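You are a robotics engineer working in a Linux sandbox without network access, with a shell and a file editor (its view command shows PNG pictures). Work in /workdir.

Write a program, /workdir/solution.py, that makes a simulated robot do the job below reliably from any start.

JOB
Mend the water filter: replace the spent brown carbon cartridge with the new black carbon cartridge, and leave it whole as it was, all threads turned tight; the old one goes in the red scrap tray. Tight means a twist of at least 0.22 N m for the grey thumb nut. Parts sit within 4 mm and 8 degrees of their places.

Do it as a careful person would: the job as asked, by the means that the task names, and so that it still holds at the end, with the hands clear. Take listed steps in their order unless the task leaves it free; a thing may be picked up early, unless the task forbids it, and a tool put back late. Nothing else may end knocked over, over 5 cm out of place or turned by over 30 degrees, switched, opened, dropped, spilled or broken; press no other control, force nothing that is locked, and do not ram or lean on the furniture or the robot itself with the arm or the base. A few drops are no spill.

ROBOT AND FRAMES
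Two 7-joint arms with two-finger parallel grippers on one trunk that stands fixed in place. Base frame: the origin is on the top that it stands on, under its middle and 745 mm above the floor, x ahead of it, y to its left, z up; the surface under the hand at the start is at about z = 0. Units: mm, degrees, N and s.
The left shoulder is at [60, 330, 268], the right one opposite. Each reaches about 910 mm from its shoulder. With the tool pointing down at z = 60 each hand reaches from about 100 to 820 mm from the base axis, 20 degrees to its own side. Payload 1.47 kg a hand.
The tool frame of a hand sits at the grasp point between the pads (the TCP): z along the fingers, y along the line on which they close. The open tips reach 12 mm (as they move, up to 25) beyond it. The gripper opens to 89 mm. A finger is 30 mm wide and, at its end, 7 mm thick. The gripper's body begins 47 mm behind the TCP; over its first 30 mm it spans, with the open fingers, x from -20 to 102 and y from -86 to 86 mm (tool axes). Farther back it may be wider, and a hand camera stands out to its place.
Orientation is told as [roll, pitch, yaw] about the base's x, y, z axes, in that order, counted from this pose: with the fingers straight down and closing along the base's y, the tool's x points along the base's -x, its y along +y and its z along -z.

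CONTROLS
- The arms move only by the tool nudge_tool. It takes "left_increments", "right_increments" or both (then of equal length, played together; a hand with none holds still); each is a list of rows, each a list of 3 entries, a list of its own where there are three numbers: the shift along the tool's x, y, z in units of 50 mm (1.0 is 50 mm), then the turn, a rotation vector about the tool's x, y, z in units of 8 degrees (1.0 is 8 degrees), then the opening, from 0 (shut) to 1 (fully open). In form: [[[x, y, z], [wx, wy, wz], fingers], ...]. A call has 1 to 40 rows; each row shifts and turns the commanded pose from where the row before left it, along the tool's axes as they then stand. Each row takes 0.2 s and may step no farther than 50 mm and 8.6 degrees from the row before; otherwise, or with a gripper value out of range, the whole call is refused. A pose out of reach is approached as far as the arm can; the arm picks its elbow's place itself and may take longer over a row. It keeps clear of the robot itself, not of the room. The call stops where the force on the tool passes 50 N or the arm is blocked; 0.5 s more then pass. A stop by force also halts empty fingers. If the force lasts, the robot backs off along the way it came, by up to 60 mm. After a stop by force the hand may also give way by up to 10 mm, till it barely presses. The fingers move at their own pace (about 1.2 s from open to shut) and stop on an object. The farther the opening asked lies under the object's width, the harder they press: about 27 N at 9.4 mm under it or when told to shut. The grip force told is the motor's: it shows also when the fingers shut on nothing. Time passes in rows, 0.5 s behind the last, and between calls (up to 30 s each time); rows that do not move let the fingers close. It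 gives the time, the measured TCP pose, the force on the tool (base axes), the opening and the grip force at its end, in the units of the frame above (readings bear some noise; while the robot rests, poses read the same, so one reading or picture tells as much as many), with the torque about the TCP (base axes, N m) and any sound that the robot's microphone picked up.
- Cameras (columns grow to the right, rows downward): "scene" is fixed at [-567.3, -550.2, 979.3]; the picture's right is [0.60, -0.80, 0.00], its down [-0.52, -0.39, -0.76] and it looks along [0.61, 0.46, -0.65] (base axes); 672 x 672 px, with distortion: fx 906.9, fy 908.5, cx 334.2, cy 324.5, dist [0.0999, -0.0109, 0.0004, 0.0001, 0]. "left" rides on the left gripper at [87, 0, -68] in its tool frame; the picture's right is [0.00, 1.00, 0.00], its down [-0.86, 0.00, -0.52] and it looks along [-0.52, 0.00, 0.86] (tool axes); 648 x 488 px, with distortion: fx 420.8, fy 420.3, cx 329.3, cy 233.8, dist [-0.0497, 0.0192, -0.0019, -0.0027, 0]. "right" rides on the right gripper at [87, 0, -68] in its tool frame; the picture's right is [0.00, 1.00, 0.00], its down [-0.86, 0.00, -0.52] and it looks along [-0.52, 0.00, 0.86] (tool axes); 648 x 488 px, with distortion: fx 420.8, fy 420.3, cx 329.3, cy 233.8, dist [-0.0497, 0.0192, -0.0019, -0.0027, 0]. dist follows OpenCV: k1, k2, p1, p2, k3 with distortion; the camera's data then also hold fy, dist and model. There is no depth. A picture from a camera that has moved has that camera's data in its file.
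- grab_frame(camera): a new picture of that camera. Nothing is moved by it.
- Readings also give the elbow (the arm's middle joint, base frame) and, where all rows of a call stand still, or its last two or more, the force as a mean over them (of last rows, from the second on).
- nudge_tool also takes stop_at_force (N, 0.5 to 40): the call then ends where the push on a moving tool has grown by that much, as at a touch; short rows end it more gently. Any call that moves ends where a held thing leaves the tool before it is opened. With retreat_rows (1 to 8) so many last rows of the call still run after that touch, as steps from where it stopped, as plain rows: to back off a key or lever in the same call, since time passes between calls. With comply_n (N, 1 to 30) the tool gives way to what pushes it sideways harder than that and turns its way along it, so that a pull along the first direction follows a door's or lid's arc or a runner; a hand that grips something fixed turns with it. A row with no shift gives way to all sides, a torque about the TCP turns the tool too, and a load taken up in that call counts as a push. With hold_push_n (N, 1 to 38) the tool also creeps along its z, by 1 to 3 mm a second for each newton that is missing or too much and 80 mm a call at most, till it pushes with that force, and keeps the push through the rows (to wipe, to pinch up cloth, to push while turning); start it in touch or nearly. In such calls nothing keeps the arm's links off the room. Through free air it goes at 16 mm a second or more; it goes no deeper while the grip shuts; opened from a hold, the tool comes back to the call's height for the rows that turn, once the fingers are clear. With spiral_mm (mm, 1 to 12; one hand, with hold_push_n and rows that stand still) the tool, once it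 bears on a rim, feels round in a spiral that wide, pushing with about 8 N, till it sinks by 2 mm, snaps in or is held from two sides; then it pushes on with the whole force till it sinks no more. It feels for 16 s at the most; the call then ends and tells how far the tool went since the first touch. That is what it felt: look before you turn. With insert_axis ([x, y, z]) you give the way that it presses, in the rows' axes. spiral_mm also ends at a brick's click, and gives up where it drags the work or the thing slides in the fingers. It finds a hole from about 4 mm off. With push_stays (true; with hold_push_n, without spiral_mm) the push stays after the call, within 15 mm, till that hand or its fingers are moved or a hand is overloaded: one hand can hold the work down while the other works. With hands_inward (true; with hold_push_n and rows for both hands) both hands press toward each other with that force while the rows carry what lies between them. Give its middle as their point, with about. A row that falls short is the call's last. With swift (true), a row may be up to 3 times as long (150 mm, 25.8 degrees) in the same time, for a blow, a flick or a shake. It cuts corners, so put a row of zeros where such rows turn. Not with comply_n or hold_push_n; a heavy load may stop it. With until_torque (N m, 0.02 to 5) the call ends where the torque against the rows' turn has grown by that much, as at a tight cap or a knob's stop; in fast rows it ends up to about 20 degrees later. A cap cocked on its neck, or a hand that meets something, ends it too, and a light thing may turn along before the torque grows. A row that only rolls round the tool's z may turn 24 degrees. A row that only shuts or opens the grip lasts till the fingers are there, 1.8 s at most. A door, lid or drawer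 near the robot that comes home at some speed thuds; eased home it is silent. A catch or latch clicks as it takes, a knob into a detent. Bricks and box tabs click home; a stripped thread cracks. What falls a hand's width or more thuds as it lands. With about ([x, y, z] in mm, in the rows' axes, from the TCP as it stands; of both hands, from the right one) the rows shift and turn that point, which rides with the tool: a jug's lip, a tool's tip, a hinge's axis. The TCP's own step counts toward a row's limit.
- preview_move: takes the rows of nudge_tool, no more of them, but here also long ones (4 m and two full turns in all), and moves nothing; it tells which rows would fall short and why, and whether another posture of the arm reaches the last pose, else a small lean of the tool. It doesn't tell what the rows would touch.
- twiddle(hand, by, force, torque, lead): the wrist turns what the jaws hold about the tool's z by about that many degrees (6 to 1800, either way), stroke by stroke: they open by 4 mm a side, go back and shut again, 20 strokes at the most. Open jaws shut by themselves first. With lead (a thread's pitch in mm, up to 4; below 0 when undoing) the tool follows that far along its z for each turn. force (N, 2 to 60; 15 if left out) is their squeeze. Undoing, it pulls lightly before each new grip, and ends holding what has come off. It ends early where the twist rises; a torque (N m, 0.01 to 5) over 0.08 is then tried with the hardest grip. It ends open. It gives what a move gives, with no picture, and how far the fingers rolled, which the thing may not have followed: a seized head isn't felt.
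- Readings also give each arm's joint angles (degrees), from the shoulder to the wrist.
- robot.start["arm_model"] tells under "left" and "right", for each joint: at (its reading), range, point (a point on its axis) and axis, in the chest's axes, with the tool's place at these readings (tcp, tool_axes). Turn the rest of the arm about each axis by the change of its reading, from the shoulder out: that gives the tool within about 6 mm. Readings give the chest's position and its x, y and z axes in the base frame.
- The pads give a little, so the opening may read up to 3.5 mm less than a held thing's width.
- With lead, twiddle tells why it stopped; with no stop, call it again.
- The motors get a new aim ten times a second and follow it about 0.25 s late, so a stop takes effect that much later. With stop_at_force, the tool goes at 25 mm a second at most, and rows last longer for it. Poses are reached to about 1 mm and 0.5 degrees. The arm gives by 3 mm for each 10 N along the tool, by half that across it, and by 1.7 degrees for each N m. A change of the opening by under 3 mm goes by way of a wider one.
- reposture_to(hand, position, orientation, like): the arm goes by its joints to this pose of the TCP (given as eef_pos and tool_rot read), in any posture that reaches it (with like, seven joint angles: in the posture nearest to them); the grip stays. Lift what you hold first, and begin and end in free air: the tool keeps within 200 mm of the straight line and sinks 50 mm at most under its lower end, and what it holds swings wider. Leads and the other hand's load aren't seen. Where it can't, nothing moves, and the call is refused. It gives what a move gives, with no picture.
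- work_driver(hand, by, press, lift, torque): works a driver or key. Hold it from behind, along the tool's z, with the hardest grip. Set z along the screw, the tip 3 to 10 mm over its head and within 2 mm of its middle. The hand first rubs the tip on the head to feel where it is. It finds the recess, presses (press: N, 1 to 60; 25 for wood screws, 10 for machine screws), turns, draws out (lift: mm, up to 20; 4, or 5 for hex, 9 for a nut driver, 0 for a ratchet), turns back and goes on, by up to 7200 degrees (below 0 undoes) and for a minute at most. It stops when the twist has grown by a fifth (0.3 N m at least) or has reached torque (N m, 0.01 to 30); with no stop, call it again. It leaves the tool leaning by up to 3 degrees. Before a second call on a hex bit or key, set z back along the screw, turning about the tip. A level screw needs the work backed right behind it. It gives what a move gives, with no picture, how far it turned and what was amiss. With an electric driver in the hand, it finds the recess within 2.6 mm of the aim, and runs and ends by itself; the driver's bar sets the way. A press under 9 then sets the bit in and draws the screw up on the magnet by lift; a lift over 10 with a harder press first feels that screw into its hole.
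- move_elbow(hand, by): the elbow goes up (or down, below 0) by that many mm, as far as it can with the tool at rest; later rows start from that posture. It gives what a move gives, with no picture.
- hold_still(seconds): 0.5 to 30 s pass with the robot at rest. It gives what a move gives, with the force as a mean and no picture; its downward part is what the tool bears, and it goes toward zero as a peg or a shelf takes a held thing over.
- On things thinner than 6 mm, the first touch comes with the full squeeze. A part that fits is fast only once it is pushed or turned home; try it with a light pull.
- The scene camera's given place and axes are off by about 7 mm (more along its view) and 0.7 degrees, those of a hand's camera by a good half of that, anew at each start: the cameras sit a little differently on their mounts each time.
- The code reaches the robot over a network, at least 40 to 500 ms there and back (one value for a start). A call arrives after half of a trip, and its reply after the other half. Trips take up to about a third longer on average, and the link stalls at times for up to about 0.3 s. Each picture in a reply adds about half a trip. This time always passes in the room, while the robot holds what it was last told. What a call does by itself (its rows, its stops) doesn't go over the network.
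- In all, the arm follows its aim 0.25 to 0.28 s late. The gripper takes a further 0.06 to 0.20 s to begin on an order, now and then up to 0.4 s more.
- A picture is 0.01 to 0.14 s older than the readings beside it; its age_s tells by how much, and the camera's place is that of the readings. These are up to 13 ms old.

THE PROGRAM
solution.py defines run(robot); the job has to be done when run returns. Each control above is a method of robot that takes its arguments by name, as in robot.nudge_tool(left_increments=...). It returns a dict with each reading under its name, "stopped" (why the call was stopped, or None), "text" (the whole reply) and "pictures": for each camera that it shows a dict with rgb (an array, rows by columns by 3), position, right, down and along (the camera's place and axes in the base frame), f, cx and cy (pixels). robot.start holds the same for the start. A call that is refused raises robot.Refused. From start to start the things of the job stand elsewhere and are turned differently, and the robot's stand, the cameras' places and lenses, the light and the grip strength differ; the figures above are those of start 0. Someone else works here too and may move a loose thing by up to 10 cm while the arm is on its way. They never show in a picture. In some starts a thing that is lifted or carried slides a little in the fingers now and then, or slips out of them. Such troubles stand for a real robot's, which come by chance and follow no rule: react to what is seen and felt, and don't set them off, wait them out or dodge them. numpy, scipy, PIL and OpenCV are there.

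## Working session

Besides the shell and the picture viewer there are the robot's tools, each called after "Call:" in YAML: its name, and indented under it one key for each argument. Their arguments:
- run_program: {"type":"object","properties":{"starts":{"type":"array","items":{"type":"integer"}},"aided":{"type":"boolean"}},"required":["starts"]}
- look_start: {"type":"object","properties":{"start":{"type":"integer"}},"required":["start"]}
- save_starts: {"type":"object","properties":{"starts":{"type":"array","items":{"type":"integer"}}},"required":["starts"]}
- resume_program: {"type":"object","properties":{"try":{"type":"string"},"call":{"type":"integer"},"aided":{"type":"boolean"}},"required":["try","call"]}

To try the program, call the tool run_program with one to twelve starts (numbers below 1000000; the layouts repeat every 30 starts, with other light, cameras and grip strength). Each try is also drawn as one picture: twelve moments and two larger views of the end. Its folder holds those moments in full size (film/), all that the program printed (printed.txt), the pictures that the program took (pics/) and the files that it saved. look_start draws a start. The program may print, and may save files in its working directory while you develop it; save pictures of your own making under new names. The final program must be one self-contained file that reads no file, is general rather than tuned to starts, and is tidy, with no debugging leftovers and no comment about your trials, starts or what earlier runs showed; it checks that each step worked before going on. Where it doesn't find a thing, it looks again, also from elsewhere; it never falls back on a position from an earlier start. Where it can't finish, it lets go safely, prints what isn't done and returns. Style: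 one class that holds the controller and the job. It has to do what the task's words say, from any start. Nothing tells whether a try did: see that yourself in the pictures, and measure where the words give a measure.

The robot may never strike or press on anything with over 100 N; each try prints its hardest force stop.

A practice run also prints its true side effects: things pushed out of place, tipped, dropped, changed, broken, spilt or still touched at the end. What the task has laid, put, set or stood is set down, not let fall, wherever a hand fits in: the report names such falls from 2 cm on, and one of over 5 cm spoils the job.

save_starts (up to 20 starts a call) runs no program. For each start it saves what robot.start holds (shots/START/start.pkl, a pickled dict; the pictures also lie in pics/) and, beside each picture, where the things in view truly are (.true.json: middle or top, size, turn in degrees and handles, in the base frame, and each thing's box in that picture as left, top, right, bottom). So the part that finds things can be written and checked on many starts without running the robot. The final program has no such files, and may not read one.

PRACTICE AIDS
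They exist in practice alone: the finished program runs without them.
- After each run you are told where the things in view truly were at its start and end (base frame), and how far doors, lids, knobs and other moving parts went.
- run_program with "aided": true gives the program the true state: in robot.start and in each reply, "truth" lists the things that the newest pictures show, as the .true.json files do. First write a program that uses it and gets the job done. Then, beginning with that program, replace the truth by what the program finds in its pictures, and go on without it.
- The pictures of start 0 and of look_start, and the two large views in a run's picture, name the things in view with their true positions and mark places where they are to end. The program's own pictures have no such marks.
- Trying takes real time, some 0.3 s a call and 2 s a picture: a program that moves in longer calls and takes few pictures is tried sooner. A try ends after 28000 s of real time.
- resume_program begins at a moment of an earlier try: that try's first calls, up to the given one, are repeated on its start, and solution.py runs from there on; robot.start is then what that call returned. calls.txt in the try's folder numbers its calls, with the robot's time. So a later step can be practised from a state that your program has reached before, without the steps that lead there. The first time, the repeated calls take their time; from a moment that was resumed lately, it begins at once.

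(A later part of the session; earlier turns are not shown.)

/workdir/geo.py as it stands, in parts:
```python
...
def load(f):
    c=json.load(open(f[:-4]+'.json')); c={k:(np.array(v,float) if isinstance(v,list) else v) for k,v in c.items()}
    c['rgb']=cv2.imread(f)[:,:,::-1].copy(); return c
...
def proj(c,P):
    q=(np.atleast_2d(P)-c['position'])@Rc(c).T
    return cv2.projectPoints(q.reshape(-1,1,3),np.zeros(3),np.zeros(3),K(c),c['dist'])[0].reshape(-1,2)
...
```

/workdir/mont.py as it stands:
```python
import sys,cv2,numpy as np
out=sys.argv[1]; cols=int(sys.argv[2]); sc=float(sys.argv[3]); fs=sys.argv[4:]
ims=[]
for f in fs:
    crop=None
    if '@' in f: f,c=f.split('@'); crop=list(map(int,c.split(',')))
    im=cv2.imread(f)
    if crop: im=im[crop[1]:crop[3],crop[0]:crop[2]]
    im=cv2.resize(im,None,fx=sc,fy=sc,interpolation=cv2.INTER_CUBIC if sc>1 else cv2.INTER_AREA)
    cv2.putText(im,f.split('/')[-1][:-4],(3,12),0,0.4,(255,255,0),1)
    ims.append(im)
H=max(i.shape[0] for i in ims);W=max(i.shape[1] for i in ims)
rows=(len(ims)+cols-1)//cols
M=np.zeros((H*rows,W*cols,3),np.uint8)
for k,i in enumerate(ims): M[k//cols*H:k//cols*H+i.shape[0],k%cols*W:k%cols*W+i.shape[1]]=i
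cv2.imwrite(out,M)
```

```bash
cd /workdir; python3 -c "
import pickle,numpy as np
d=pickle.load(open('runs/010_start0/data.pkl','rb'))
for e in d[:1]:
    print(e['tag'],{k:(v if k!='rgb' else v.shape) for k,v in e['pic'].items()})
    for t in e['truth']: print(t)
    print(e['read'])
print([t['name'] for t in d[5]['truth']])
"; ls runs/010_start0 runs/010_start0/pics; python3 -c "import cv2,scipy,numpy;print(cv2.__version__,scipy.__version__,numpy.__version__)"
```

```text
survey {'position': array([ 400.7, -300.2,  522.4]), 'right': array([ 0.9844,  0.1763, -0.0021]), 'down': array([ 0.1763, -0.9844,  0.0012]), 'along': array([-0.0018, -0.0015, -1.    ]), 'f': 420.8, 'cx': 329.3, 'cy': 233.8, 'fy': 420.3, 'dist': array([-0.0497,  0.0192, -0.0019, -0.0027,  0.    ]), 'model': 'radial', 'age_s': 0.042, 'rgb': (488, 648, 3)}
{'name': 'water filter base', 'centre': [157.0, -12.0, 91.0], 'size': [132.0, 155.0, 181.0], 'yaw': -108.0, 'tilt': 0, 'foot_top_z': [0.0, 181.0]}
{'name': 'blue mineral cartridge', 'centre': [146.0, -8.0, 47.0], 'size': [56.0, 56.0, 30.0], 'yaw': -108.0, 'tilt': 0, 'foot_top_z': [32.0, 62.0]}
{'name': 'new black carbon cartridge', 'centre': [103.0, -221.0, 15.0], 'size': [56.0, 56.0, 30.0], 'yaw': -158.0, 'tilt': 0, 'foot_top_z': [0.0, 30.0]}
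{'name': 'orange spacer disc', 'centre': [146.0, -8.0, 98.0], 'size': [56.0, 56.0, 12.0], 'yaw': -108.0, 'tilt': 0, 'foot_top_z': [92.0, 104.0]}
{'name': 'white pleated cartridge', 'centre': [146.0, -8.0, 119.0], 'size': [56.0, 56.0, 30.0], 'yaw': -108.0, 'tilt': 0, 'foot_top_z': [104.0, 134.0]}
{'name': 'clear filter housing', 'centre': [146.0, -8.0, 94.0], 'size': [75.0, 75.0, 124.0], 'yaw': -108.0, 'tilt': 0, 'foot_top_z': [32.0, 156.0]}
{'name': 'grey thumb nut', 'centre': [146.0, -8.0, 163.0], 'size': [38.0, 38.0, 14.0], 'yaw': -108.0, 'tilt': 0, 'foot_top_z': [156.0, 170.0]}
{'name': 'yellow end cap', 'centre': [146.0, -8.0, 180.0], 'size': [22.0, 22.0, 16.0], 'yaw': -108.0, 'tilt': 0, 'foot_top_z': [172.0, 188.0]}
{'name': 'spent brown carbon cartridge', 'centre': [146.0, -8.0, 77.0], 'size': [56.0, 56.0, 30.0], 'yaw': -108.0, 'tilt': 0, 'foot_top_z': [62.0, 92.0]}
{'name': 'purifier scrap', 'top': [261.0, 190.0, 4.0], 'size': [124.0, 124.0], 'yaw': -90.0}
{'right_eef_pos': [407.0, -339.2, 420.1], 'right_tool_rot': [-0.1, 31.0, -79.9], 'right_ft_force': [-0.2, 0.2, 0.2], 'right_ft_torque': [-0.03, -0.02, 0.01], 'right_gripper_width': 89.0, 'right_grip_force': 0.1, 'right_joint angles': [4.1, -15.4, -20.8, 103.5, 23.0, 104.1, -112.3], 'right_elbow': [32.3, -350.8, 564.5]}
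['water filter base', 'blue mineral cartridge', 'new black carbon cartridge', 'orange spacer disc', 'white pleated cartridge', 'clear filter housing', 'grey thumb nut', 'yellow end cap', 'spent brown carbon cartridge', 'purifier scrap', 'red scrap tray', 'water filter leaflet', 'green tray']
runs/010_start0:
calls.txt
data.pkl
film
film.png
pics
printed.txt
solution.py

runs/010_start0/pics:
000_left.json
000_left.png
000_right.json
000_right.png
000_scene.json
000_scene.png
005_right.json
005_right.png
007_right.json
007_right.png
009_right.json
009_right.png
012_right.json
012_right.png
015_right.json
015_right.png
017_right.json
017_right.png
019_right.json
019_right.png
022_right.json
022_right.png
025_right.json
025_right.png
4.12.0 1.16.1 2.3.5
```

View /workdir/start0/pics/000_scene.png

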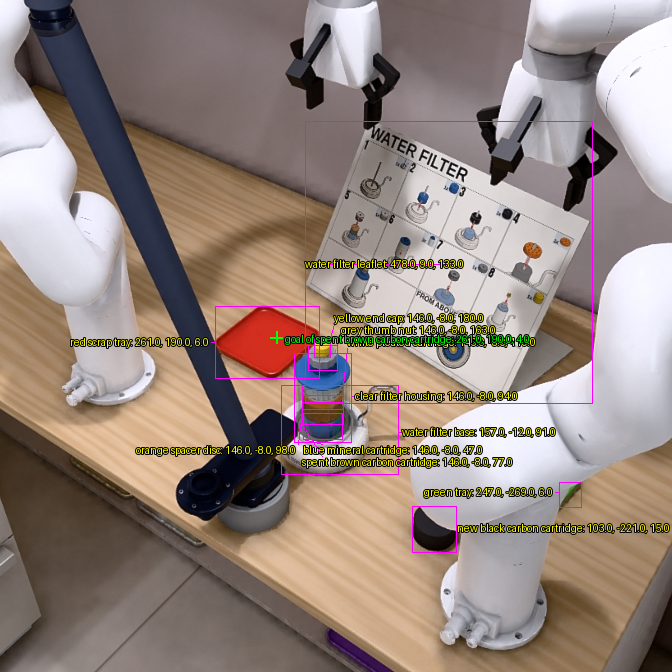

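```bash
cd /workdir; python3 mont.py view/a.png 3 0.55 runs/010_start{0,6,25}/pics/{005,007,009}_right.png; ls runs/010_start25/pics runs/010_start6/pics | grep png | tr '\n' ' '; python3 - <<'E'
import re
t=open('truth_all.txt').read()
print(t[:3500])
E
```

```text
000_left.png 000_right.png 000_scene.png 005_right.png 007_right.png 010_right.png 012_right.png 016_right.png 018_right.png 021_right.png 023_right.png 027_right.png 000_left.png 000_right.png 000_scene.png 005_right.png 007_right.png 009_right.png 012_right.png 015_right.png 017_right.png 020_right.png 022_right.png 025_right.png --- 0 [371.4, 123.7, 389.2] [0.0, 0.0, 0.0] [347.3, -180.7, 389.8] [0.0, 0.0, 0.0] [0.1, 0.1, 268.0] [-567.3 -550.2  979.3] [60.0, 330.0, 0.0]
    green tray [247.0, -269.0, 6.0] [130.0, 130.0, 12.0] -96.0 [0.0, 12.0]
    new black carbon cartridge [103.0, -221.0, 15.0] [56.0, 56.0, 30.0] -158.0 [0.0, 30.0]
    purifier scrap [261.0, 190.0, 4.0] [124.0, 124.0] -90.0 None
    red scrap tray [261.0, 190.0, 6.0] [130.0, 130.0, 12.0] -90.0 [0.0, 12.0]
    water filter base [157.0, -12.0, 91.0] [132.0, 155.0, 181.0] -108.0 [0.0, 181.0]
    water filter leaflet [478.0, 9.0, 133.0] [420.0, 193.0, 265.0] -99.0 [0.0, 265.0]
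    blue mineral cartridge [146.0, -8.0, 47.0] [56.0, 56.0, 30.0] -108.0 [32.0, 62.0]
    clear filter housing [146.0, -8.0, 94.0] [75.0, 75.0, 124.0] -108.0 [32.0, 156.0]
    spent brown carbon cartridge [146.0, -8.0, 77.0] [56.0, 56.0, 30.0] -108.0 [62.0, 92.0]
    orange spacer disc [146.0, -8.0, 98.0] [56.0, 56.0, 12.0] -108.0 [92.0, 104.0]
    white pleated cartridge [146.0, -8.0, 119.0] [56.0, 56.0, 30.0] -108.0 [104.0, 134.0]
    grey thumb nut [146.0, -8.0, 163.0] [38.0, 38.0, 14.0] -108.0 [156.0, 170.0]
    yellow end cap [146.0, -8.0, 180.0] [22.0, 22.0, 16.0] -108.0 [172.0, 188.0]
--- 1 [387.0, 60.3, 355.0] [0.0, 0.0, 0.0] [342.6, -189.9, 345.1] [0.0, 0.0, 0.0] [-0.1, 0.0, 268.0] [  -78.2 -1057.7   579.6] [60.0, 330.0, 0.0]
    green tray [232.0, -242.0, 6.0] [130.0, 130.0, 12.0] -89.0 [0.0, 12.0]
    red scrap tray [261.0, 190.0, 6.0] [130.0, 130.0, 12.0] -90.0 [0.0, 12.0]
    water filter base [216.0, -37.0, 91.0] [132.0, 155.0, 181.0] -78.0 [0.0, 181.0]
    water filter leaflet [469.0, 9.0, 133.0] [420.0, 193.0, 265.0] -87.0 [0.0, 265.0]
    new black carbon cartridge [232.0, -242.0, 19.0] [56.0, 56.0, 30.0] 91.0 [4.0, 34.0]
    blue mineral cartridge [205.0, -39.0, 47.0] [56.0, 56.0, 30.0] -78.0 [32.0, 62.0]
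    clear filter housing [205.0, -39.0, 94.0] [75.0, 75.0, 124.0] -78.0 [32.0, 156.0]
    spent brown carbon cartridge [205.0, -39.0, 77.0] [56.0, 56.0, 30.0] -78.0 [62.0, 92.0]
    orange spacer disc [205.0, -39.0, 98.0] [56.0, 56.0, 12.0] -78.0 [92.0, 104.0]
    white pleated cartridge [205.0, -39.0, 119.0] [56.0, 56.0, 30.0] -78.0 [104.0, 134.0]
    grey thumb nut [205.0, -39.0, 163.0] [38.0, 38.0, 14.0] -78.0 [156.0, 170.0]
    yellow end cap [205.0, -39.0, 180.0] [22.0, 22.0, 16.0] -78.0 [172.0, 188.0]
--- 2 [508.4, 32.2, 352.6] [0.0, 0.0, 0.0] [354.9, -296.5, 374.7] [0.1, -0.1, 0.1] [0.1, 0.0, 268.0] [-913.5 -969.6  822.1] [60.0, 330.0, 0.0]
    green tray [250.0, -311.0, 6.0] [130.0, 130.0, 12.0] -77.0 [0.0, 12.0]
    purifier scrap [265.0, 188.0, 4.0] [124.0, 124.0] -92.0 None
    water filter base [191.0, -83.0, 91.0] [132.0, 155.0, 181.0] -70.0 [0.0, 181.0]
    water filter leaflet [478.0, -5.0, 133.0] [420.0, 193.0, 265.0] -94.0 [0.0, 265.0]
    new black carbon cartridge [284.0, -329.0, 19.0] [56.0, 56.0, 30.0] 143.0 [4.0, 34.0]
    blue mineral cartridge [180.0, -87.0, 47.0] [56.0, 56.0, 30.0] -70.0 [32.0, 62.0]
    clear filter housing [180.0, -87.0, 94.0] [75.0, 75.0, 124.0] -70.0 [32.0, 156.0]
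    spent brown carbon cartridge [180.0, -87.0, 77.0] [56.0, 56.0, 30.0] -70.0 [62.0, 92.0]
    orange spacer disc [180.0, -87.0, 98.0] [56.0, 56.0, 12.0] -70.0 [92.0, 104.0]
    white pleated cartridge [180.0, -87.0, 119.0] [56.0, 56.0, 30.0] -70.0 [104.0, 134.0]
    grey thumb nut [180.0, -87.0, 163.0] [38.0, 38.0, 14.0] -70.0 [156.0, 170.0]
    yellow end cap [180.0, -87.0, 180.0] [22.0, 22.0, 16.0][ WARN:0@0.088] global loadsave.cpp:275 findDecoder imread_('runs/010_start25/pics/009_right.png'): can't open/read file: check file path/integrity
Traceback (most recent call last):
  File "/workdir/mont.py", line 9, in <module>
    im=cv2.resize(im,None,fx=sc,fy=sc,interpolation=cv2.INTER_CUBIC if sc>1 else cv2.INTER_AREA)
cv2.error: OpenCV(4.12.0) /io/opencv/modules/imgproc/src/resize.cpp:4208: error: (-215:Assertion failed) !ssize.empty() in function 'resize'
```

View /workdir/view/a.png

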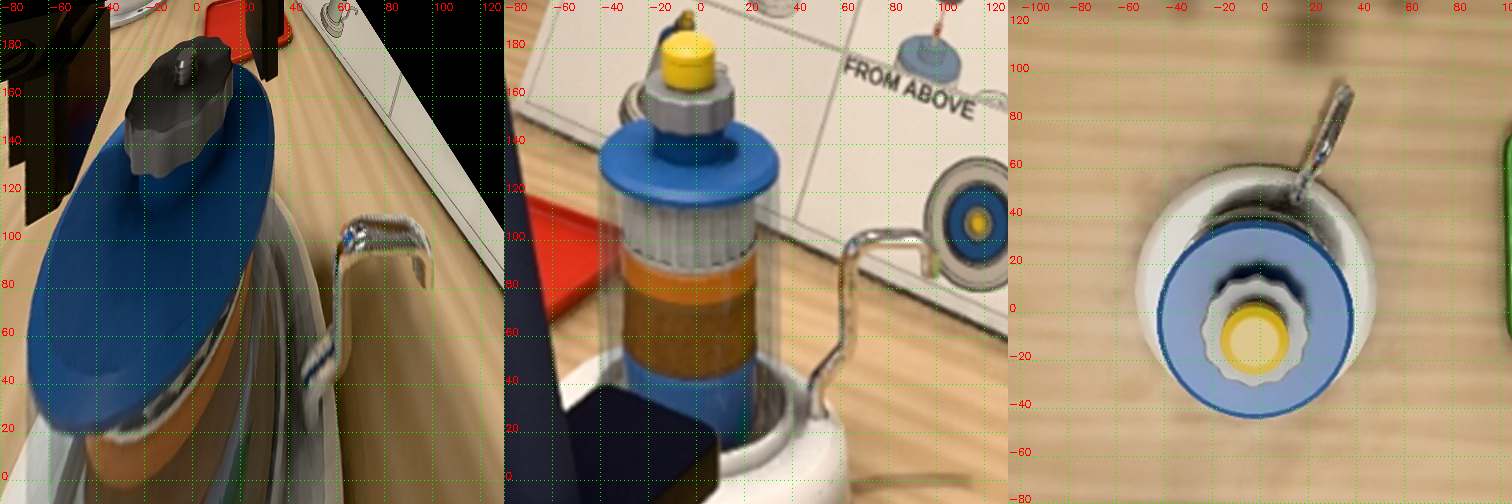

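```bash
cd /workdir; cat > dd.py <<'E'
import pickle,numpy as np,cv2
STARTS=[0,2,3,5,6,11,13,14,17,24,25,26]
def data(s): return pickle.load(open(f'/workdir/runs/010_start{s}/data.pkl','rb'))
def mont(ims,cols,sc,out='/workdir/view/a.png',labels=None):
    ims=[cv2.resize(np.ascontiguousarray(i if i.ndim==3 else np.dstack([i]*3)),None,fx=sc,fy=sc,interpolation=cv2.INTER_CUBIC if sc>1 else cv2.INTER_AREA) for i in ims]
    H=max(i.shape[0] for i in ims);W=max(i.shape[1] for i in ims)
    rows=(len(ims)+cols-1)//cols
    M=np.zeros((H*rows,W*cols,3),np.uint8)
    for k,i in enumerate(ims):
        if labels: cv2.putText(i,str(labels[k]),(3,12),0,0.4,(0,255,255),1)
        M[k//cols*H:k//cols*H+i.shape[0],k%cols*W:k%cols*W+i.shape[1]]=i
    cv2.imwrite(out,M[:,:,::-1])
E
python3 -c "
from dd import *
mont([data(s)[k]['pic']['rgb'] for s in (0,6,25) for k in range(3)],3,0.6)
mont([data(s)[k]['pic']['rgb'] for s in (0,6) for k in (3,4,8)],3,0.7,'view/b.png')
"
```

```text
(no output)
```

View /workdir/view/a.png

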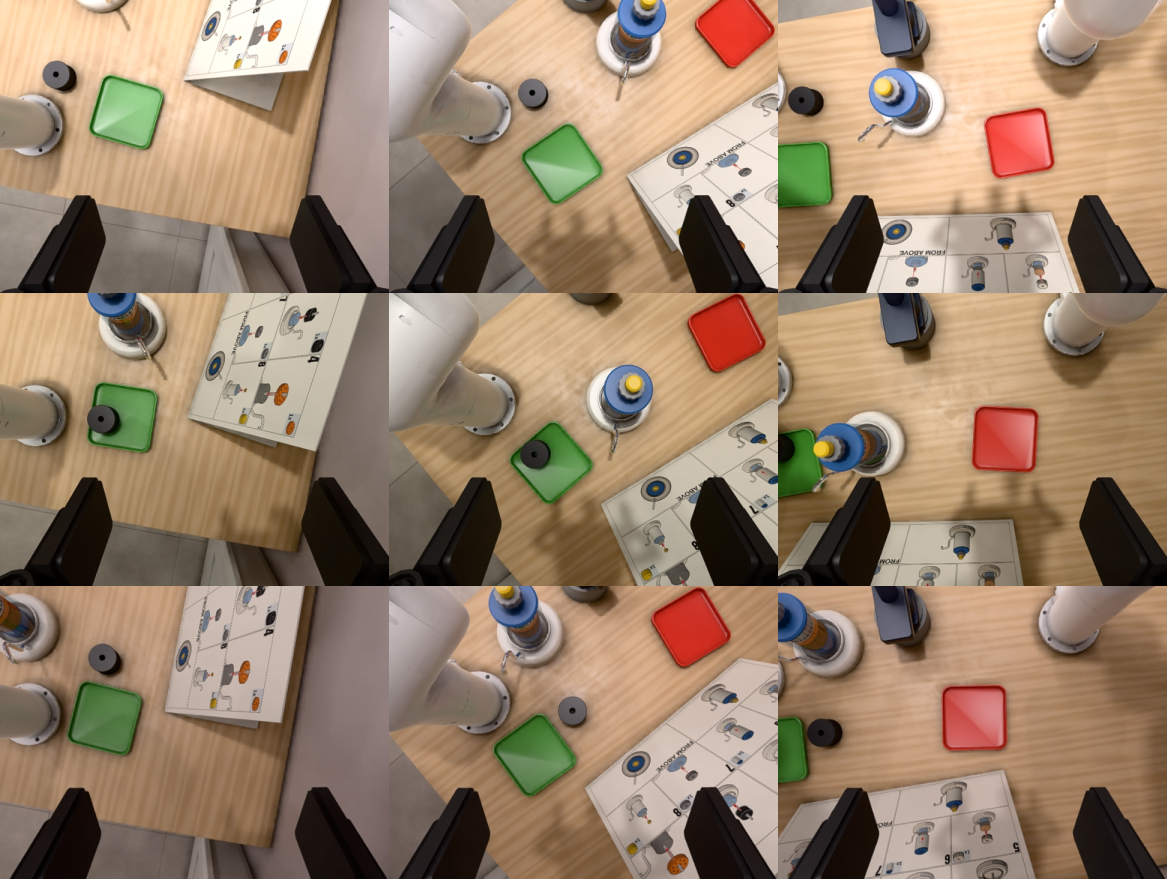

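View /workdir/view/b.png

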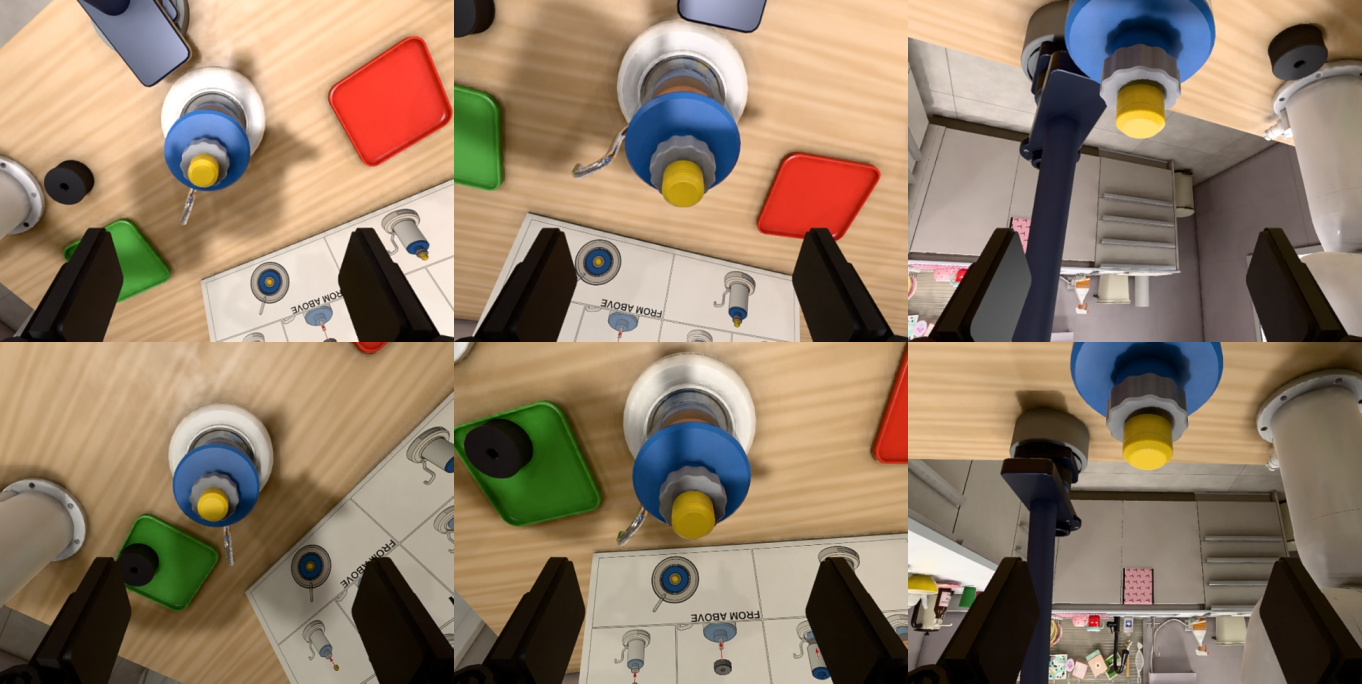

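```bash
cd /workdir; python3 - <<'E'
from dd import *
import pickle
for s in STARTS:
    d=data(s); seen={}
    st=pickle.load(open(f'shots/{s}/start.pkl','rb'))
    for k,e in enumerate(d):
        for t in e['truth']:
            c=t.get('centre') or t.get('top'); seen.setdefault(t['name'],[]).append((k,tuple(c)))
    mv={n:v for n,v in seen.items() if len({c for k,c in v})>1}
    print(s,mv, sorted(set(seen)-{'water filter base', 'blue mineral cartridge', 'new black carbon cartridge', 'orange spacer disc', 'white pleated cartridge', 'clear filter housing', 'grey thumb nut', 'yellow end cap', 'spent brown carbon cartridge', 'purifier scrap', 'red scrap tray', 'water filter leaflet', 'green tray'}))
import re
cur=None;T={}
for l in open('truth_all.txt'):
    if l.startswith('---'):
        cur=int(l.split()[1]); T[cur]={'hdr':re.findall(r'\[[^\]]*\]',l)}
    else:
        m=re.match(r'\s+(.*?) (\[[^\]]*\]) (\[[^\]]*\]) (\S+)',l); T[cur][m[1]]=(eval(m[2]),float(m[4]))
for s,t in T.items():
    g=lambda n:(tuple(int(v) for v in t[n][0][:2]) if n in t else None)
    f=g('yellow end cap') or g('clear filter housing')
    print(s,'L',[int(v) for v in eval(t['hdr'][0])],'R',[int(v) for v in eval(t['hdr'][2])],'F',f,'sp',t.get('water filter base',(0,np.nan))[1]+55,'new',g('new black carbon cartridge'),'red',g('red scrap tray'),'grn',g('green tray'),'leaf',g('water filter leaflet'),t.get('water filter leaflet',(0,0))[1])
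E
```

```text
0 {} []
2 {} []
3 {} []
5 {} []
6 {} []
11 {} []
13 {} []
14 {} []
17 {} []
24 {} []
25 {} []
26 {} []
0 L [371, 123, 389] R [347, -180, 389] F (146, -8) sp -53.0 new (103, -221) red (261, 190) grn (247, -269) leaf (478, 9) -99.0
1 L [387, 60, 355] R [342, -189, 345] F (205, -39) sp -23.0 new (232, -242) red (261, 190) grn (232, -242) leaf (469, 9) -87.0
2 L [508, 32, 352] R [354, -296, 374] F (180, -87) sp -15.0 new (284, -329) red None grn (250, -311) leaf (478, -5) -94.0
3 L [394, 420, 421] R [391, 5, 421] F (179, 56) sp -53.0 new (98, -97) red None grn None leaf (474, 107) -99.0
4 L [373, 118, 431] R [350, -174, 391] F (208, -31) sp -4.0 new (162, -240) red (265, 175) grn (262, -268) leaf (498, 16) -90.0
5 L [340, 193, 349] R [365, -141, 376] F (166, 22) sp -102.0 new (283, -292) red (274, 239) grn (252, -262) leaf (495, 50) -90.0
6 L [391, -5, 422] R [407, -389, 330] F (228, -116) sp -51.0 new (205, -312) red None grn (238, -302) leaf (495, -86) -99.0
7 L [316, 49, 380] R [366, -282, 363] F (183, -64) sp -40.0 new (167, -194) red (265, 156) grn (252, -260) leaf (499, 15) -94.0
8 L [369, 129, 414] R [367, -134, 420] F (185, 4) sp -5.0 new (296, -239) red (261, 221) grn (261, -219) leaf (478, 70) -83.0
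9 L [327, 327, 393] R [391, 6, 412] F (181, 72) sp -53.0 new (210, -76) red (230, 283) grn None leaf (442, 80) -96.0
10 L [281, 272, 416] R [459, -53, 341] F (130, 35) sp -29.0 new (164, -138) red (271, 282) grn (274, -180) leaf (502, 33) -91.0
11 L [390, -28, 324] R [323, -397, 392] F (130, -126) sp -24.0 new (201, -285) red (264, 150) grn (234, -310) leaf (492, -18) -91.0
12 L [373, 118, 355] R [363, -145, 433] F (205, -17) sp -61.0 new (32, -159) red (263, 234) grn None leaf (474, 68) -98.0
13 L [371, 276, 419] R [463, -5, 345] F (166, 60) sp -70.0 new (25, -198) red (213, 261) grn (224, -144) leaf (438, 119) -84.0
14 L [341, 191, 385] R [352, -170, 327] F (193, 13) sp -98.0 new (78, -227) red (266, 205) grn (281, -259) leaf (465, 68) -89.0
15 L [389, 35, 304] R [335, -319, 364] F (208, -56) sp -71.0 new (257, -311) red (265, 156) grn (257, -311) leaf (485, 29) -100.0
16 L [381, 90, 391] R [350, -173, 409] F (199, -48) sp -31.0 new (110, -174) red (265, 222) grn (276, -230) leaf (475, 10) -94.0
17 L [485, 86, 374] R [426, -279, 324] F (160, -43) sp -8.0 new (48, -216) red None grn (219, -265) leaf (407, 21) -88.0
18 L [360, 151, 411] R [346, -182, 356] F (187, -13) sp 2.0 new (48, -196) red (214, 219) grn (228, -217) leaf (439, 86) -92.0
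19 L [369, 131, 380] R [345, -185, 428] F (184, -10) sp -69.0 new (121, -193) red (261, 190) grn (261, -250) leaf (469, -10) -82.0
20 L [526, 89, 357] R [320, -225, 383] F (210, -31) sp -49.0 new (283, -229) red (270, 169) grn (262, -236) leaf (492, -5) -98.0
21 L [376, 108, 361] R [365, -283, 383] F (185, -43) sp 5.0 new (207, -243) red (261, 220) grn (231, -232) leaf (479, -12) -91.0
22 L [381, 86, 333] R [303, -248, 423] F (184, -52) sp 3.0 new (121, -240) red (266, 243) grn (263, -245) leaf (463, -29) -94.0
23 L [334, 203, 428] R [381, -86, 379] F (204, 35) sp -3.0 new (21, -151) red (262, 233) grn (275, -169) leaf (492, 105) -88.0
24 L [315, -55, 386] R [349, -367, 400] F (200, -139) sp -40.0 new (27, -143) red None grn (213, -314) leaf (426, -27) -85.0
25 L [462, -24, 350] R [360, -531, 401] F (21, -159) sp -55.0 new (196, -195) red (218, 103) grn None leaf (428, -67) -90.0
26 L [370, 277, 378] R [377, -105, 354] F (167, 26) sp 16.0 new (27, -199) red (211, 240) grn (220, -194) leaf (412, 127) -85.0
27 L [364, 143, 349] R [362, -149, 414] F (219, -24) sp 0.0 new (289, -206) red (262, 238) grn (278, -233) leaf (485, -27) -91.0
28 L [378, 101, 330] R [320, -224, 429] F (183, -46) sp 11.0 new (213, -219) red (271, 220) grn (216, -229) leaf (496, -11) -101.0
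29 L [391, 13, 428] R [408, -469, 417] F (187, -86) sp -9.0 new (128, -217) red None grn None leaf (455, -63) -88.0
```

```bash
cd /workdir; python3 - <<'E'
from dd import *
from geo import *
def hsv(c):
    h=cv2.cvtColor(np.float32(c).reshape(1,1,3)/255,cv2.COLOR_RGB2HSV)[0,0]; return '%3d/%2d/%2d'%(h[0],h[1]*100,min(99,h[2]*100))
print('     wood      cap       lid       nut       base      red       green     black     leaflet')
for s in STARTS:
    d=data(s); T={t['name']:np.array(t.get('centre') or t.get('top')) for e in d for t in e['truth']}
    for k in (1,3):
        p=d[k]['pic']; F=T['yellow end cap']*[1,1,0]
        def col(P):
            uv=proj(p,np.atleast_2d(P)); ok=(uv[:,0]>0)&(uv[:,0]<647)&(uv[:,1]>0)&(uv[:,1]<487)
            if ok.sum()==0: return '    -    '
            uv=uv[ok].round().astype(int); return hsv(np.median(p['rgb'][uv[:,1],uv[:,0]],0))
        ring=lambda c,r,z:np.array([[c[0]+r*np.cos(a),c[1]+r*np.sin(a),z] for a in np.linspace(0,6.2,30)])
        print('%2d'%s,col(ring(F,120,0)),col(ring(F,3,188)),col(ring(F,29,141)),col(ring(F,15,170)),col(ring(F,54,28)),col(ring(T['red scrap tray'],30,4)),col(ring(T['green tray'],45,4)),col(ring(T['new black carbon cartridge'],16,30)),col(ring(T['water filter leaflet']-[50,0,0],30,80)))
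E
ls runs/009_start1/pics/*right.png runs/008_start1/pics/*right.png | tr '\n' ' '
```

```text
     wood      cap       lid       nut       base      red       green     black     leaflet
 0  28/33/93     -     218/49/77 282/ 2/65  13/ 4/95   4/83/92 110/32/73 282/ 3/42  27/10/95
 0  17/13/68  46/88/82 197/30/52  41/43/74   5/13/98   4/81/99 105/72/44 310/ 7/16  33/70/13
 2  33/36/87  43/53/99 216/36/70  45/14/65  39/22/92   8/89/84 101/62/54  33/29/16  38/15/90
 2  33/41/85  47/88/77 206/44/56  32/25/62  37/12/72   8/89/85  97/86/34  29/69/ 7  39/15/87
 3  31/37/79     -     214/63/61  19/ 4/50  31/ 9/83   6/87/78 106/28/71  14/ 3/40  32/13/82
 3  31/40/76  47/90/73 192/31/49  52/50/59  32/13/79   6/85/81 101/77/39  13/ 8/19  34/78/11
 5  31/41/82     -     213/57/61  18/ 6/57  32/11/82   7/90/79 103/57/56  24/20/16  35/16/85
 5  23/29/58  46/93/66 206/26/41  52/63/54  21/16/68   7/90/73  31/82/10  32/76/10  31/86/ 8
 6  33/37/79  44/57/95 215/36/66  55/28/56  39/12/70   6/88/77 106/44/57   6/10/16  39/13/79
 6  33/40/71  46/90/62 213/61/49  18/27/42  24/17/80     -     101/80/32  11/24/ 7  38/15/69
11  29/38/81  39/55/96 223/31/66  24/12/60  21/16/90   6/87/79  99/43/55   7/12/24  28/19/84
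11  28/39/75  44/91/69 203/43/44  49/58/54  29/23/82   6/88/77  96/86/29   9/63/ 5  29/20/79
13  28/40/77     -     213/63/55     -      17/12/67   6/89/77  98/30/68  19/11/40  29/19/82
13  30/43/74  44/89/78 203/40/49  50/43/58  23/21/76   5/87/77 102/63/55   0/16/19  22/60/12
14  29/40/85  41/60/94 212/46/59  48/31/60 302/ 8/61   6/88/82 102/43/66  29/11/41  30/17/87
14  29/40/77  45/89/79 210/37/59  48/34/63  23/17/80   6/85/81  99/73/43  14/21/18  30/18/72
17  32/33/85  44/49/89 213/43/70 250/11/58 277/ 4/77   5/84/80 110/33/70   0/ 1/41  38/10/87
17  29/32/80  45/66/91 210/53/64  50/27/58  39/11/79   5/84/80 105/64/50   0/ 5/21  37/11/84
24  29/30/73  41/44/87 221/35/69 230/ 9/63 231/28/73   5/86/74 110/41/53 282/ 3/36  28/ 8/78
24  29/36/70  44/69/84 216/56/56  46/14/52  11/12/75     -     107/65/44 259/ 3/33  29/ 8/74
25  25/34/78     -     220/37/62  33/20/47  18/11/75   4/83/80 104/45/52 340/ 7/40  20/13/82
25  25/38/70  44/85/80 208/50/46  27/13/43 346/10/74   5/86/75 104/63/45 336/20/12  23/14/75
26  27/39/79     -     216/50/52 271/20/47  11/15/69   6/89/79  93/23/70  11/10/37  27/16/82
26  29/43/80  44/89/80 207/34/43  47/45/58  29/27/84   6/86/83  99/66/46   6/18/18  25/17/83
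runs/008_start1/pics/000_right.png runs/008_start1/pics/017_right.png runs/008_start1/pics/033_right.png runs/008_start1/pics/060_right.png runs/008_start1/pics/076_right.png runs/008_start1/pics/085_right.png runs/008_start1/pics/095_right.png runs/008_start1/pics/099_right.png runs/008_start1/pics/105_right.png runs/008_start1/pics/109_right.png runs/008_start1/pics/116_right.png runs/008_start1/pics/118_right.png runs/008_start1/pics/124_right.png runs/008_start1/pics/133_right.png runs/008_start1/pics/135_right.png runs/008_start1/pics/141_right.png runs/008_start1/pics/150_right.png runs/008_start1/pics/152_right.png runs/008_start1/pics/158_right.png runs/009_start1/pics/083_right.png runs/009_start1/pics/086_right.png runs/009_start1/pics/089_right.png runs/009_start1/pics/098_right.png runs/009_start1/pics/129_right.png runs/009_start1/pics/132_right.png runs/009_start1/pics/137_right.png runs/009_start1/pics/142_right.png runs/009_start1/pics/148_right.png runs/009_start1/pics/153_right.png runs/009_start1/pics/155_right.png 
```

```bash
cd /workdir; python3 mont.py view/a.png 4 0.5 runs/009_start1/pics/{083,089,098,129,132,137,142,148,153,155}_right.png runs/008_start1/pics/{017,060}_right.png; cat exp/e6.py
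```

```text
def run(robot):
    x=X(robot)
    F=np.array([205.2,-39.2,0])
    x.go(F+Z*216); x.settle(F+Z*216); x.tr('nut','base')
    x.rel([0,0,-30],stop_at_force=3,tag='touch'); x.tr('nut','base')
    total=0
    for k in range(7):
        total+=x.roll(150-x.j7(),dz=0.95,until_torque=0.2); print('total',total)
        if k<2:
            x.rel([0,0,1.5],tag='try'); x.tr('nut','base'); x.rel([0,0,-1.5])
        x.grip(48); x.roll(-150-x.j7()); x.grip(25)
    x.tr('nut','base')
    for k in range(3):
        total+=x.roll(150-x.j7(),dz=0.95,per=7,until_torque=0.12,tag='slow'); print('total',total)
        x.tr('nut','base')
        if x.last['stopped']: break
        x.grip(48); x.roll(-150-x.j7()); x.grip(25)
    for k in range(8):
        x.roll(3,tag='step'); x.last=robot.hold_still(seconds=0.6); x.say('  still')
        if k%2: x.tr('nut','base')
    x.grip(48); x.tr('nut','base')
```

View /workdir/view/a.png

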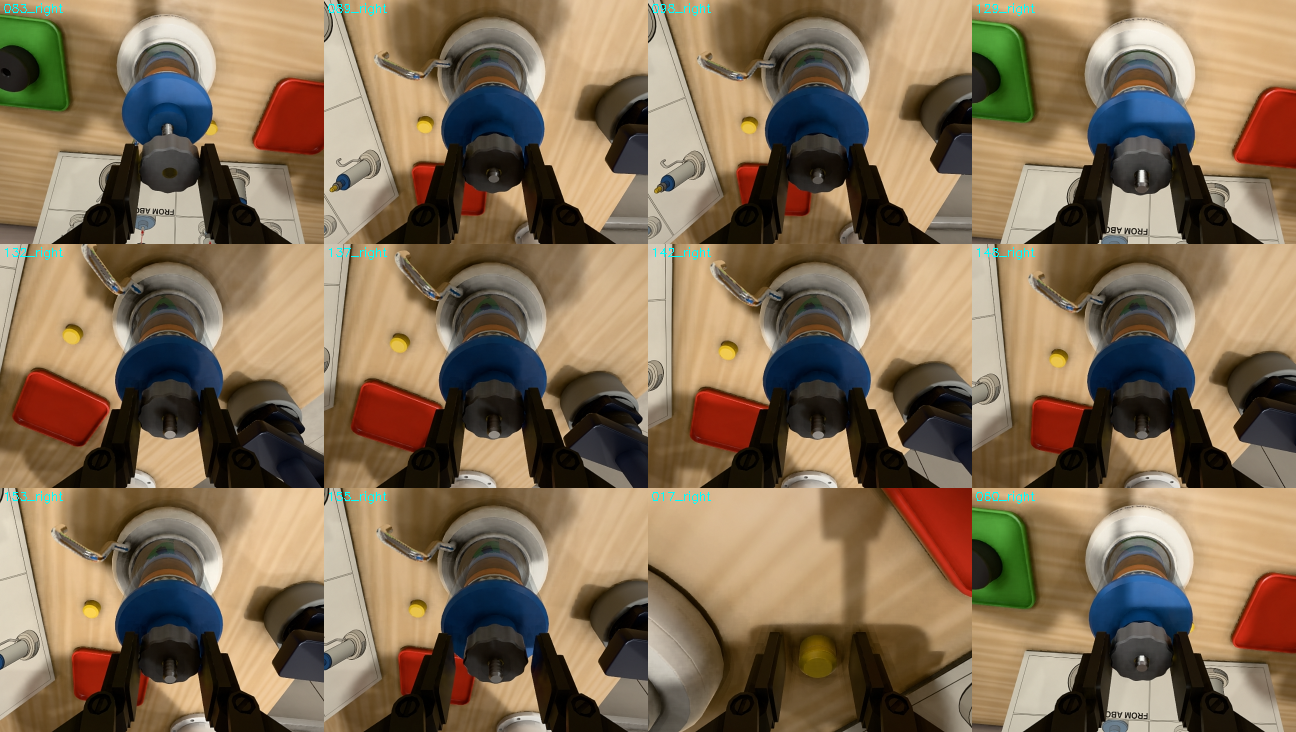

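```bash
cd /workdir; python3 mont.py view/a.png 4 0.5 runs/008_start1/pics/{076,085,095,099,105,109,116,118,124,133,135,141}_right.png
```

```text
(no output)
```

View /workdir/view/a.png

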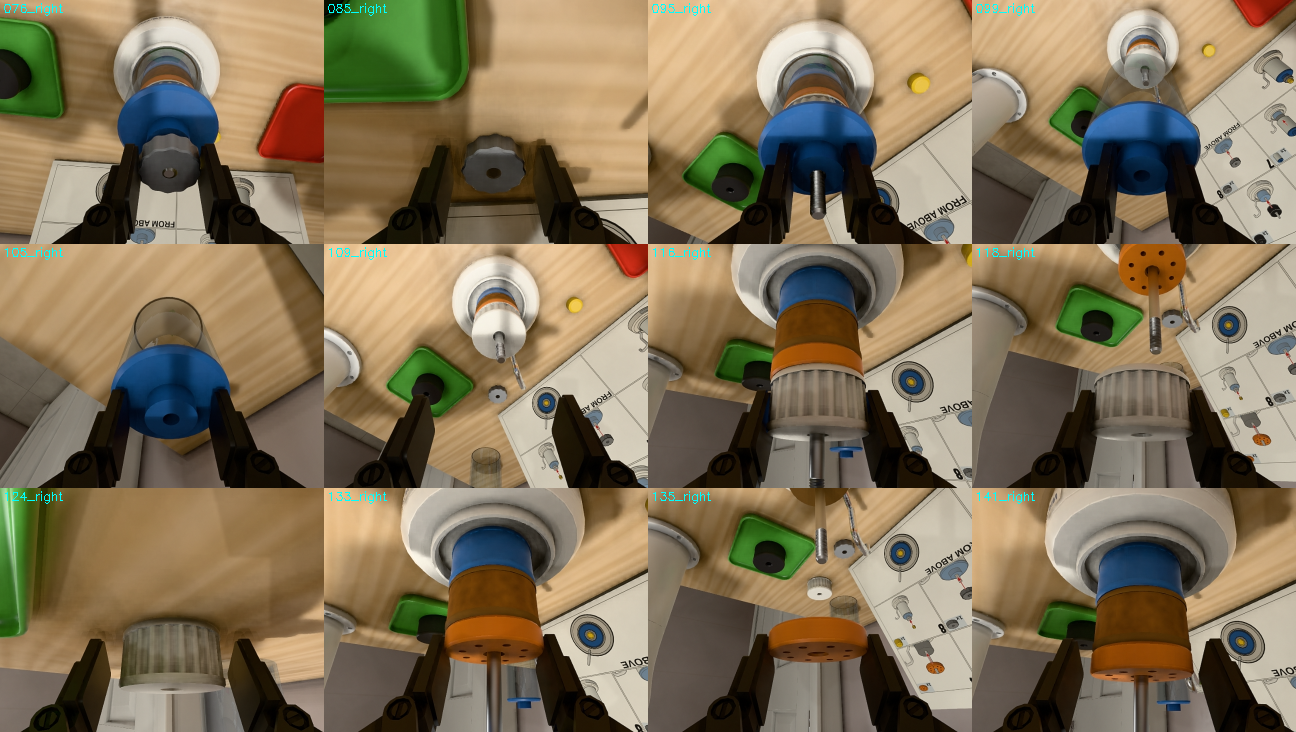

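```bash
cd /workdir; cat > pv.py <<'E'
import numpy as np,cv2
from types import SimpleNamespace as NS
from scipy.spatial.transform import Rotation as Rot
from scipy.optimize import least_squares
from dd import *
def mkview(p):
    rgb=p['rgb'].astype(np.float32)/255
    return NS(rgb=rgb,soft=cv2.GaussianBlur(np.sqrt(rgb),(0,0),0.7),P=np.array(p['position'],float),R=Rot.from_matrix(np.array([p['right'],p['down'],p['along']]).T).as_matrix(),f=np.array([p['f'],p['fy']]),c=np.array([p['cx'],p['cy']]),k=np.array(p['dist']))
def project(v,X,cal):
    q=((X-v.P)@v.R-cal[:3])@Rot.from_rotvec(cal[3:],degrees=True).as_matrix()
    z=np.maximum(q[...,2],1.); x=np.clip(q[...,0]/z,-1.5,1.5); y=np.clip(q[...,1]/z,-1.5,1.5); r=x*x+y*y; k1,k2,p1,p2,k3=v.k
    g=1+r*(k1+r*(k2+r*k3))
    return np.stack([x*g+2*p1*x*y+p2*(r+2*x*x),y*g+p1*(r+2*y*y)+2*p2*x*y],-1)*v.f+v.c
def sample(im,uv):
    s=uv.shape[:-1]; m=uv.reshape(-1,s[-1],2).astype(np.float32)
    return cv2.remap(im,m,None,cv2.INTER_LINEAR,borderMode=cv2.BORDER_REPLICATE).reshape(s+im.shape[2:])
A=np.linspace(0,2*np.pi,120,endpoint=False)
def outline(v,rings,o,cal,n=70):
    rings=np.array(rings,float); idx=np.repeat(np.arange(len(rings)),len(A)); a=np.tile(A,len(rings))
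    X=np.c_[rings[idx,0]*np.cos(a),rings[idx,0]*np.sin(a),rings[idx,1]]
    uv=project(v,X+o,cal); h=cv2.convexHull(uv.astype(np.float32),returnPoints=False).ravel(); h=np.r_[h,h[0]]
    s=np.r_[0,np.cumsum(np.linalg.norm(np.diff(uv[h],axis=0),axis=1))]; t=(np.arange(n)+.5)*s[-1]/n
    i=np.searchsorted(s,t)-1; w=(t-s[i])/(s[i+1]-s[i]); d=uv[h[i+1]]-uv[h[i]]; d/=np.linalg.norm(d,axis=1,keepdims=True)
    N=np.c_[d[:,1],-d[:,0]]
    return (idx[h[i]],a[h[i]],idx[h[i+1]],a[h[i+1]],w),N
def pts(rings,par):
    rings=np.array(rings,float); i0,a0,i1,a1,w=par
    f=lambda i,a:np.c_[rings[i,0]*np.cos(a),rings[i,0]*np.sin(a),rings[i,1]]
    return f(i0,a0)*(1-w[:,None])+f(i1,a1)*w[:,None]
def edges(v,uv,N,L,cls=None):
    t=np.arange(-L-2,L+2.01,0.5); line=uv[:,None]+t[None,:,None]*N[:,None]
    c=sample(v.soft,line); g=np.linalg.norm(c[:,2:]-c[:,:-2],axis=2)[:,3:-3]; tt=t[4:-4]
    sc=g*np.exp(-.5*(tt/L)**2)
    if cls is not None:
        m=sample(cls,line); sc=sc*np.clip(m[:,:-8]-m[:,8:],0.0,1)
    peak=(g[:,1:-1]>=g[:,2:])&(g[:,1:-1]>=g[:,:-2]); j=np.argmax(sc[:,1:-1]*peak,1)+1; r=np.arange(len(j))
    a,b,c=g[r,j-1],g[r,j],g[r,j+1]; off=tt[j]+0.25*(a-c)/np.minimum(a-2*b+c,-1e-6)
    ok=(sc[r,j]>0.008)&peak[r,j-1]&(uv>3).all(1)&(uv<np.array(v.rgb.shape[1::-1])-4).all(1)
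    return uv+off[:,None]*N,ok
def ramp(x,a,b): return np.clip((x-a)/(b-a),0,1)
def colour(v,name):
    h,s,val=cv2.split(cv2.cvtColor(cv2.GaussianBlur(v.rgb,(0,0),0.8),cv2.COLOR_RGB2HSV))
    if name=='yellow': return ramp(h,35,39)*ramp(h,68,60)*ramp(s,.3,.42)
    if name=='blue': return ramp(h,180,195)*ramp(h,245,232)*ramp(s,.12,.25)
    if name=='white': return ramp(s,.34,.18)*ramp(val,.3,.45)
E
cat > t1.py <<'E'
from pv import *
import sys
shape=np.array([11,172,187,10,188, 37.5,137,140,36.5,141, 66,1,4,62,24.])
def secs(sh): return [('yellow',[(sh[0],sh[1]),(sh[0],sh[2]),(sh[3],sh[4])]),('blue',[(sh[5],sh[6]),(sh[5],sh[7]),(sh[8],sh[9])]),('white',[(sh[10],sh[11]),(sh[10],sh[12]),(sh[13],sh[14])])]
S={}
for s in STARTS:
    d=data(s); T={t['name']:np.array(t.get('centre') or t.get('top')) for e in d for t in e['truth']}
    vs=[mkview(e['pic']) for e in d[3:]]
    for v in vs: v.cls={n:colour(v,n) for n in('yellow','blue','white')}
    S[s]=NS(vs=vs,F=T['yellow end cap'][:2],x=np.r_[np.zeros(6),T['yellow end cap'][:2]])
def collect(e,sh,L):
    e.obs=[]
    for v in e.vs:
        for k,(n,rings) in enumerate(secs(sh)):
            o=np.r_[e.x[6:],0]; par,N=outline(v,rings,o,e.x[:6],(30,70,70)[k]); uv=project(v,pts(rings,par)+o,e.x[:6])
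            q,ok=edges(v,uv,N,L,v.cls[n])
            e.obs.append((v,k,tuple(a[ok] for a in par),N[ok],q[ok]))
def res(e,x,sh):
    sc=secs(sh)
    return np.concatenate([((project(v,pts(sc[k][1],par)+np.r_[x[6:],0],x[:6])-q)*N).sum(1) for v,k,par,N,q in e.obs if len(q)]+[x[:3]/3,x[3:6]/.4])
for it,L in enumerate((25,12,6,4,3,3)):
    for s,e in S.items():
        collect(e,shape,L); e.x=least_squares(lambda x:res(e,x,shape),e.x,loss='cauchy',f_scale=max(.5,L/5),max_nfev=10).x
    if it>=2:
        fr=[0,2,3,5,6,7,8,9,10,12,13,14]; s0=shape.copy()
        for g in range(3):
            H=np.zeros((len(fr),)*2); b=np.zeros(len(fr))
            for e in S.values():
                r=res(e,e.x,shape); w=1/(1+(r/.6)**2)
                Jx=np.array([(res(e,e.x+np.eye(8)[i]*.01,shape)-r)/.01 for i in range(8)]).T
                Js=np.array([(res(e,e.x,shape+np.eye(15)[i]*.01)-r)/.01 for i in fr]).T
                Hi=np.linalg.inv(Jx.T@(Jx*w[:,None])); C=Jx.T@(Js*w[:,None]); gx=Jx.T@(w*r)
                H+=Js.T@(Js*w[:,None])-C.T@Hi@C; b+=Js.T@(w*r)-C.T@Hi@gx; e.t=(Hi,C,gx)
            ds=-np.linalg.solve(H+np.eye(len(fr))*20,b); shape[fr]+=ds
            for e in S.values(): Hi,C,gx=e.t; e.x=e.x-Hi@(gx+C@ds)
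        print(np.round(shape,2))
for s,e in S.items():
    r=res(e,e.x,shape); print(s,np.round(e.x[:6],2),'err',np.round(e.x[6:]-e.F,1),'n',len(r),'med',np.round(np.median(abs(r)),2),'in',np.mean(abs(r)<1).round(2))
import pickle; pickle.dump({s:e.x for s,e in S.items()},open('cal.pkl','wb'))
ims=[]
for s in (0,6):
  e=S[s]
  for v in [e.vs[i] for i in (0,2,5)]:
    im=cv2.resize((v.rgb*255).astype(np.uint8),None,fx=2,fy=2,interpolation=cv2.INTER_CUBIC)
    for vv,k,par,N,q in e.obs:
        if vv is v and len(q):
            for a,b in zip(project(v,pts(secs(shape)[k][1],par)+np.r_[e.x[6:],0],e.x[:6]),q):
                cv2.circle(im,tuple((a*2+.5).round().astype(int)),2,(0,255,0) if np.linalg.norm(a-b)<1 else (255,0,0),-1)
    ims.append(im[:640,400:900])
mont(ims,3,0.8)
E
time python3 t1.py
```

```text
[ 10.96 172.   185.5    8.56 188.    37.6  137.18 138.74  36.24 140.74
  66.05   1.     6.55  64.29  23.91]
[ 10.95 172.   184.89   8.06 188.    37.45 136.97 138.64  36.08 140.56
  65.58   1.     7.37  64.21  24.57]
[ 10.94 172.   184.77   8.03 188.    37.38 137.   138.75  36.06 140.59
  65.41   1.     7.76  64.03  25.16]
[ 10.94 172.   184.71   8.01 188.    37.34 137.01 138.79  36.04 140.64
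  65.3    1.     8.15  63.91  25.57]
0 [-1.16 -2.7  -1.68 -0.15  0.35 -0.09] err [ 0.1 -0.2] n 709 med 0.38 in 0.87
2 [ 2.28 -2.72  0.06  0.05 -0.51  0.12] err [-0.4  0.3] n 661 med 0.26 in 0.9
3 [ 3.85 -0.16 -2.71 -0.01 -0.09  0.13] err [ 0.3 -0.2] n 685 med 0.33 in 0.88
5 [-0.54  0.45  2.85  0.23  0.18 -0.04] err [-0.3 -0.3] n 668 med 0.36 in 0.89
6 [-3.52  2.63  1.22 -0.06 -0.33  0.16] err [ 0. -0.] n 699 med 0.28 in 0.9
11 [ 1.73  0.3  -4.58  0.2   0.08 -0.09] err [-0.5  0.4] n 695 med 0.27 in 0.91
13 [ 2.03  1.14  7.81  0.39 -0.31 -0.2 ] err [-0.1  0.4] n 696 med 0.33 in 0.9
14 [ 1.98 -0.99 -3.5   0.44 -0.22 -0.08] err [0.4 0.5] n 691 med 0.31 in 0.9
17 [-4.3  -1.63 -5.03 -0.24 -0.24  0.23] err [-0.  -0.4] n 725 med 0.3 in 0.9
24 [-0.58 -0.44 -5.54  0.13  0.09  0.22] err [-0.1  0.2] n 719 med 0.27 in 0.92
25 [-1.61 -3.1   4.3   0.32  0.57 -0.05] err [ 0.2 -0.9] n 717 med 0.33 in 0.93
26 [ 2.83  2.06 -9.03  0.11  0.32  0.67] err [0.5 0.1] n 703 med 0.3 in 0.89
real	0m11.752s
user	0m10.693s
sys	0m1.254s
```

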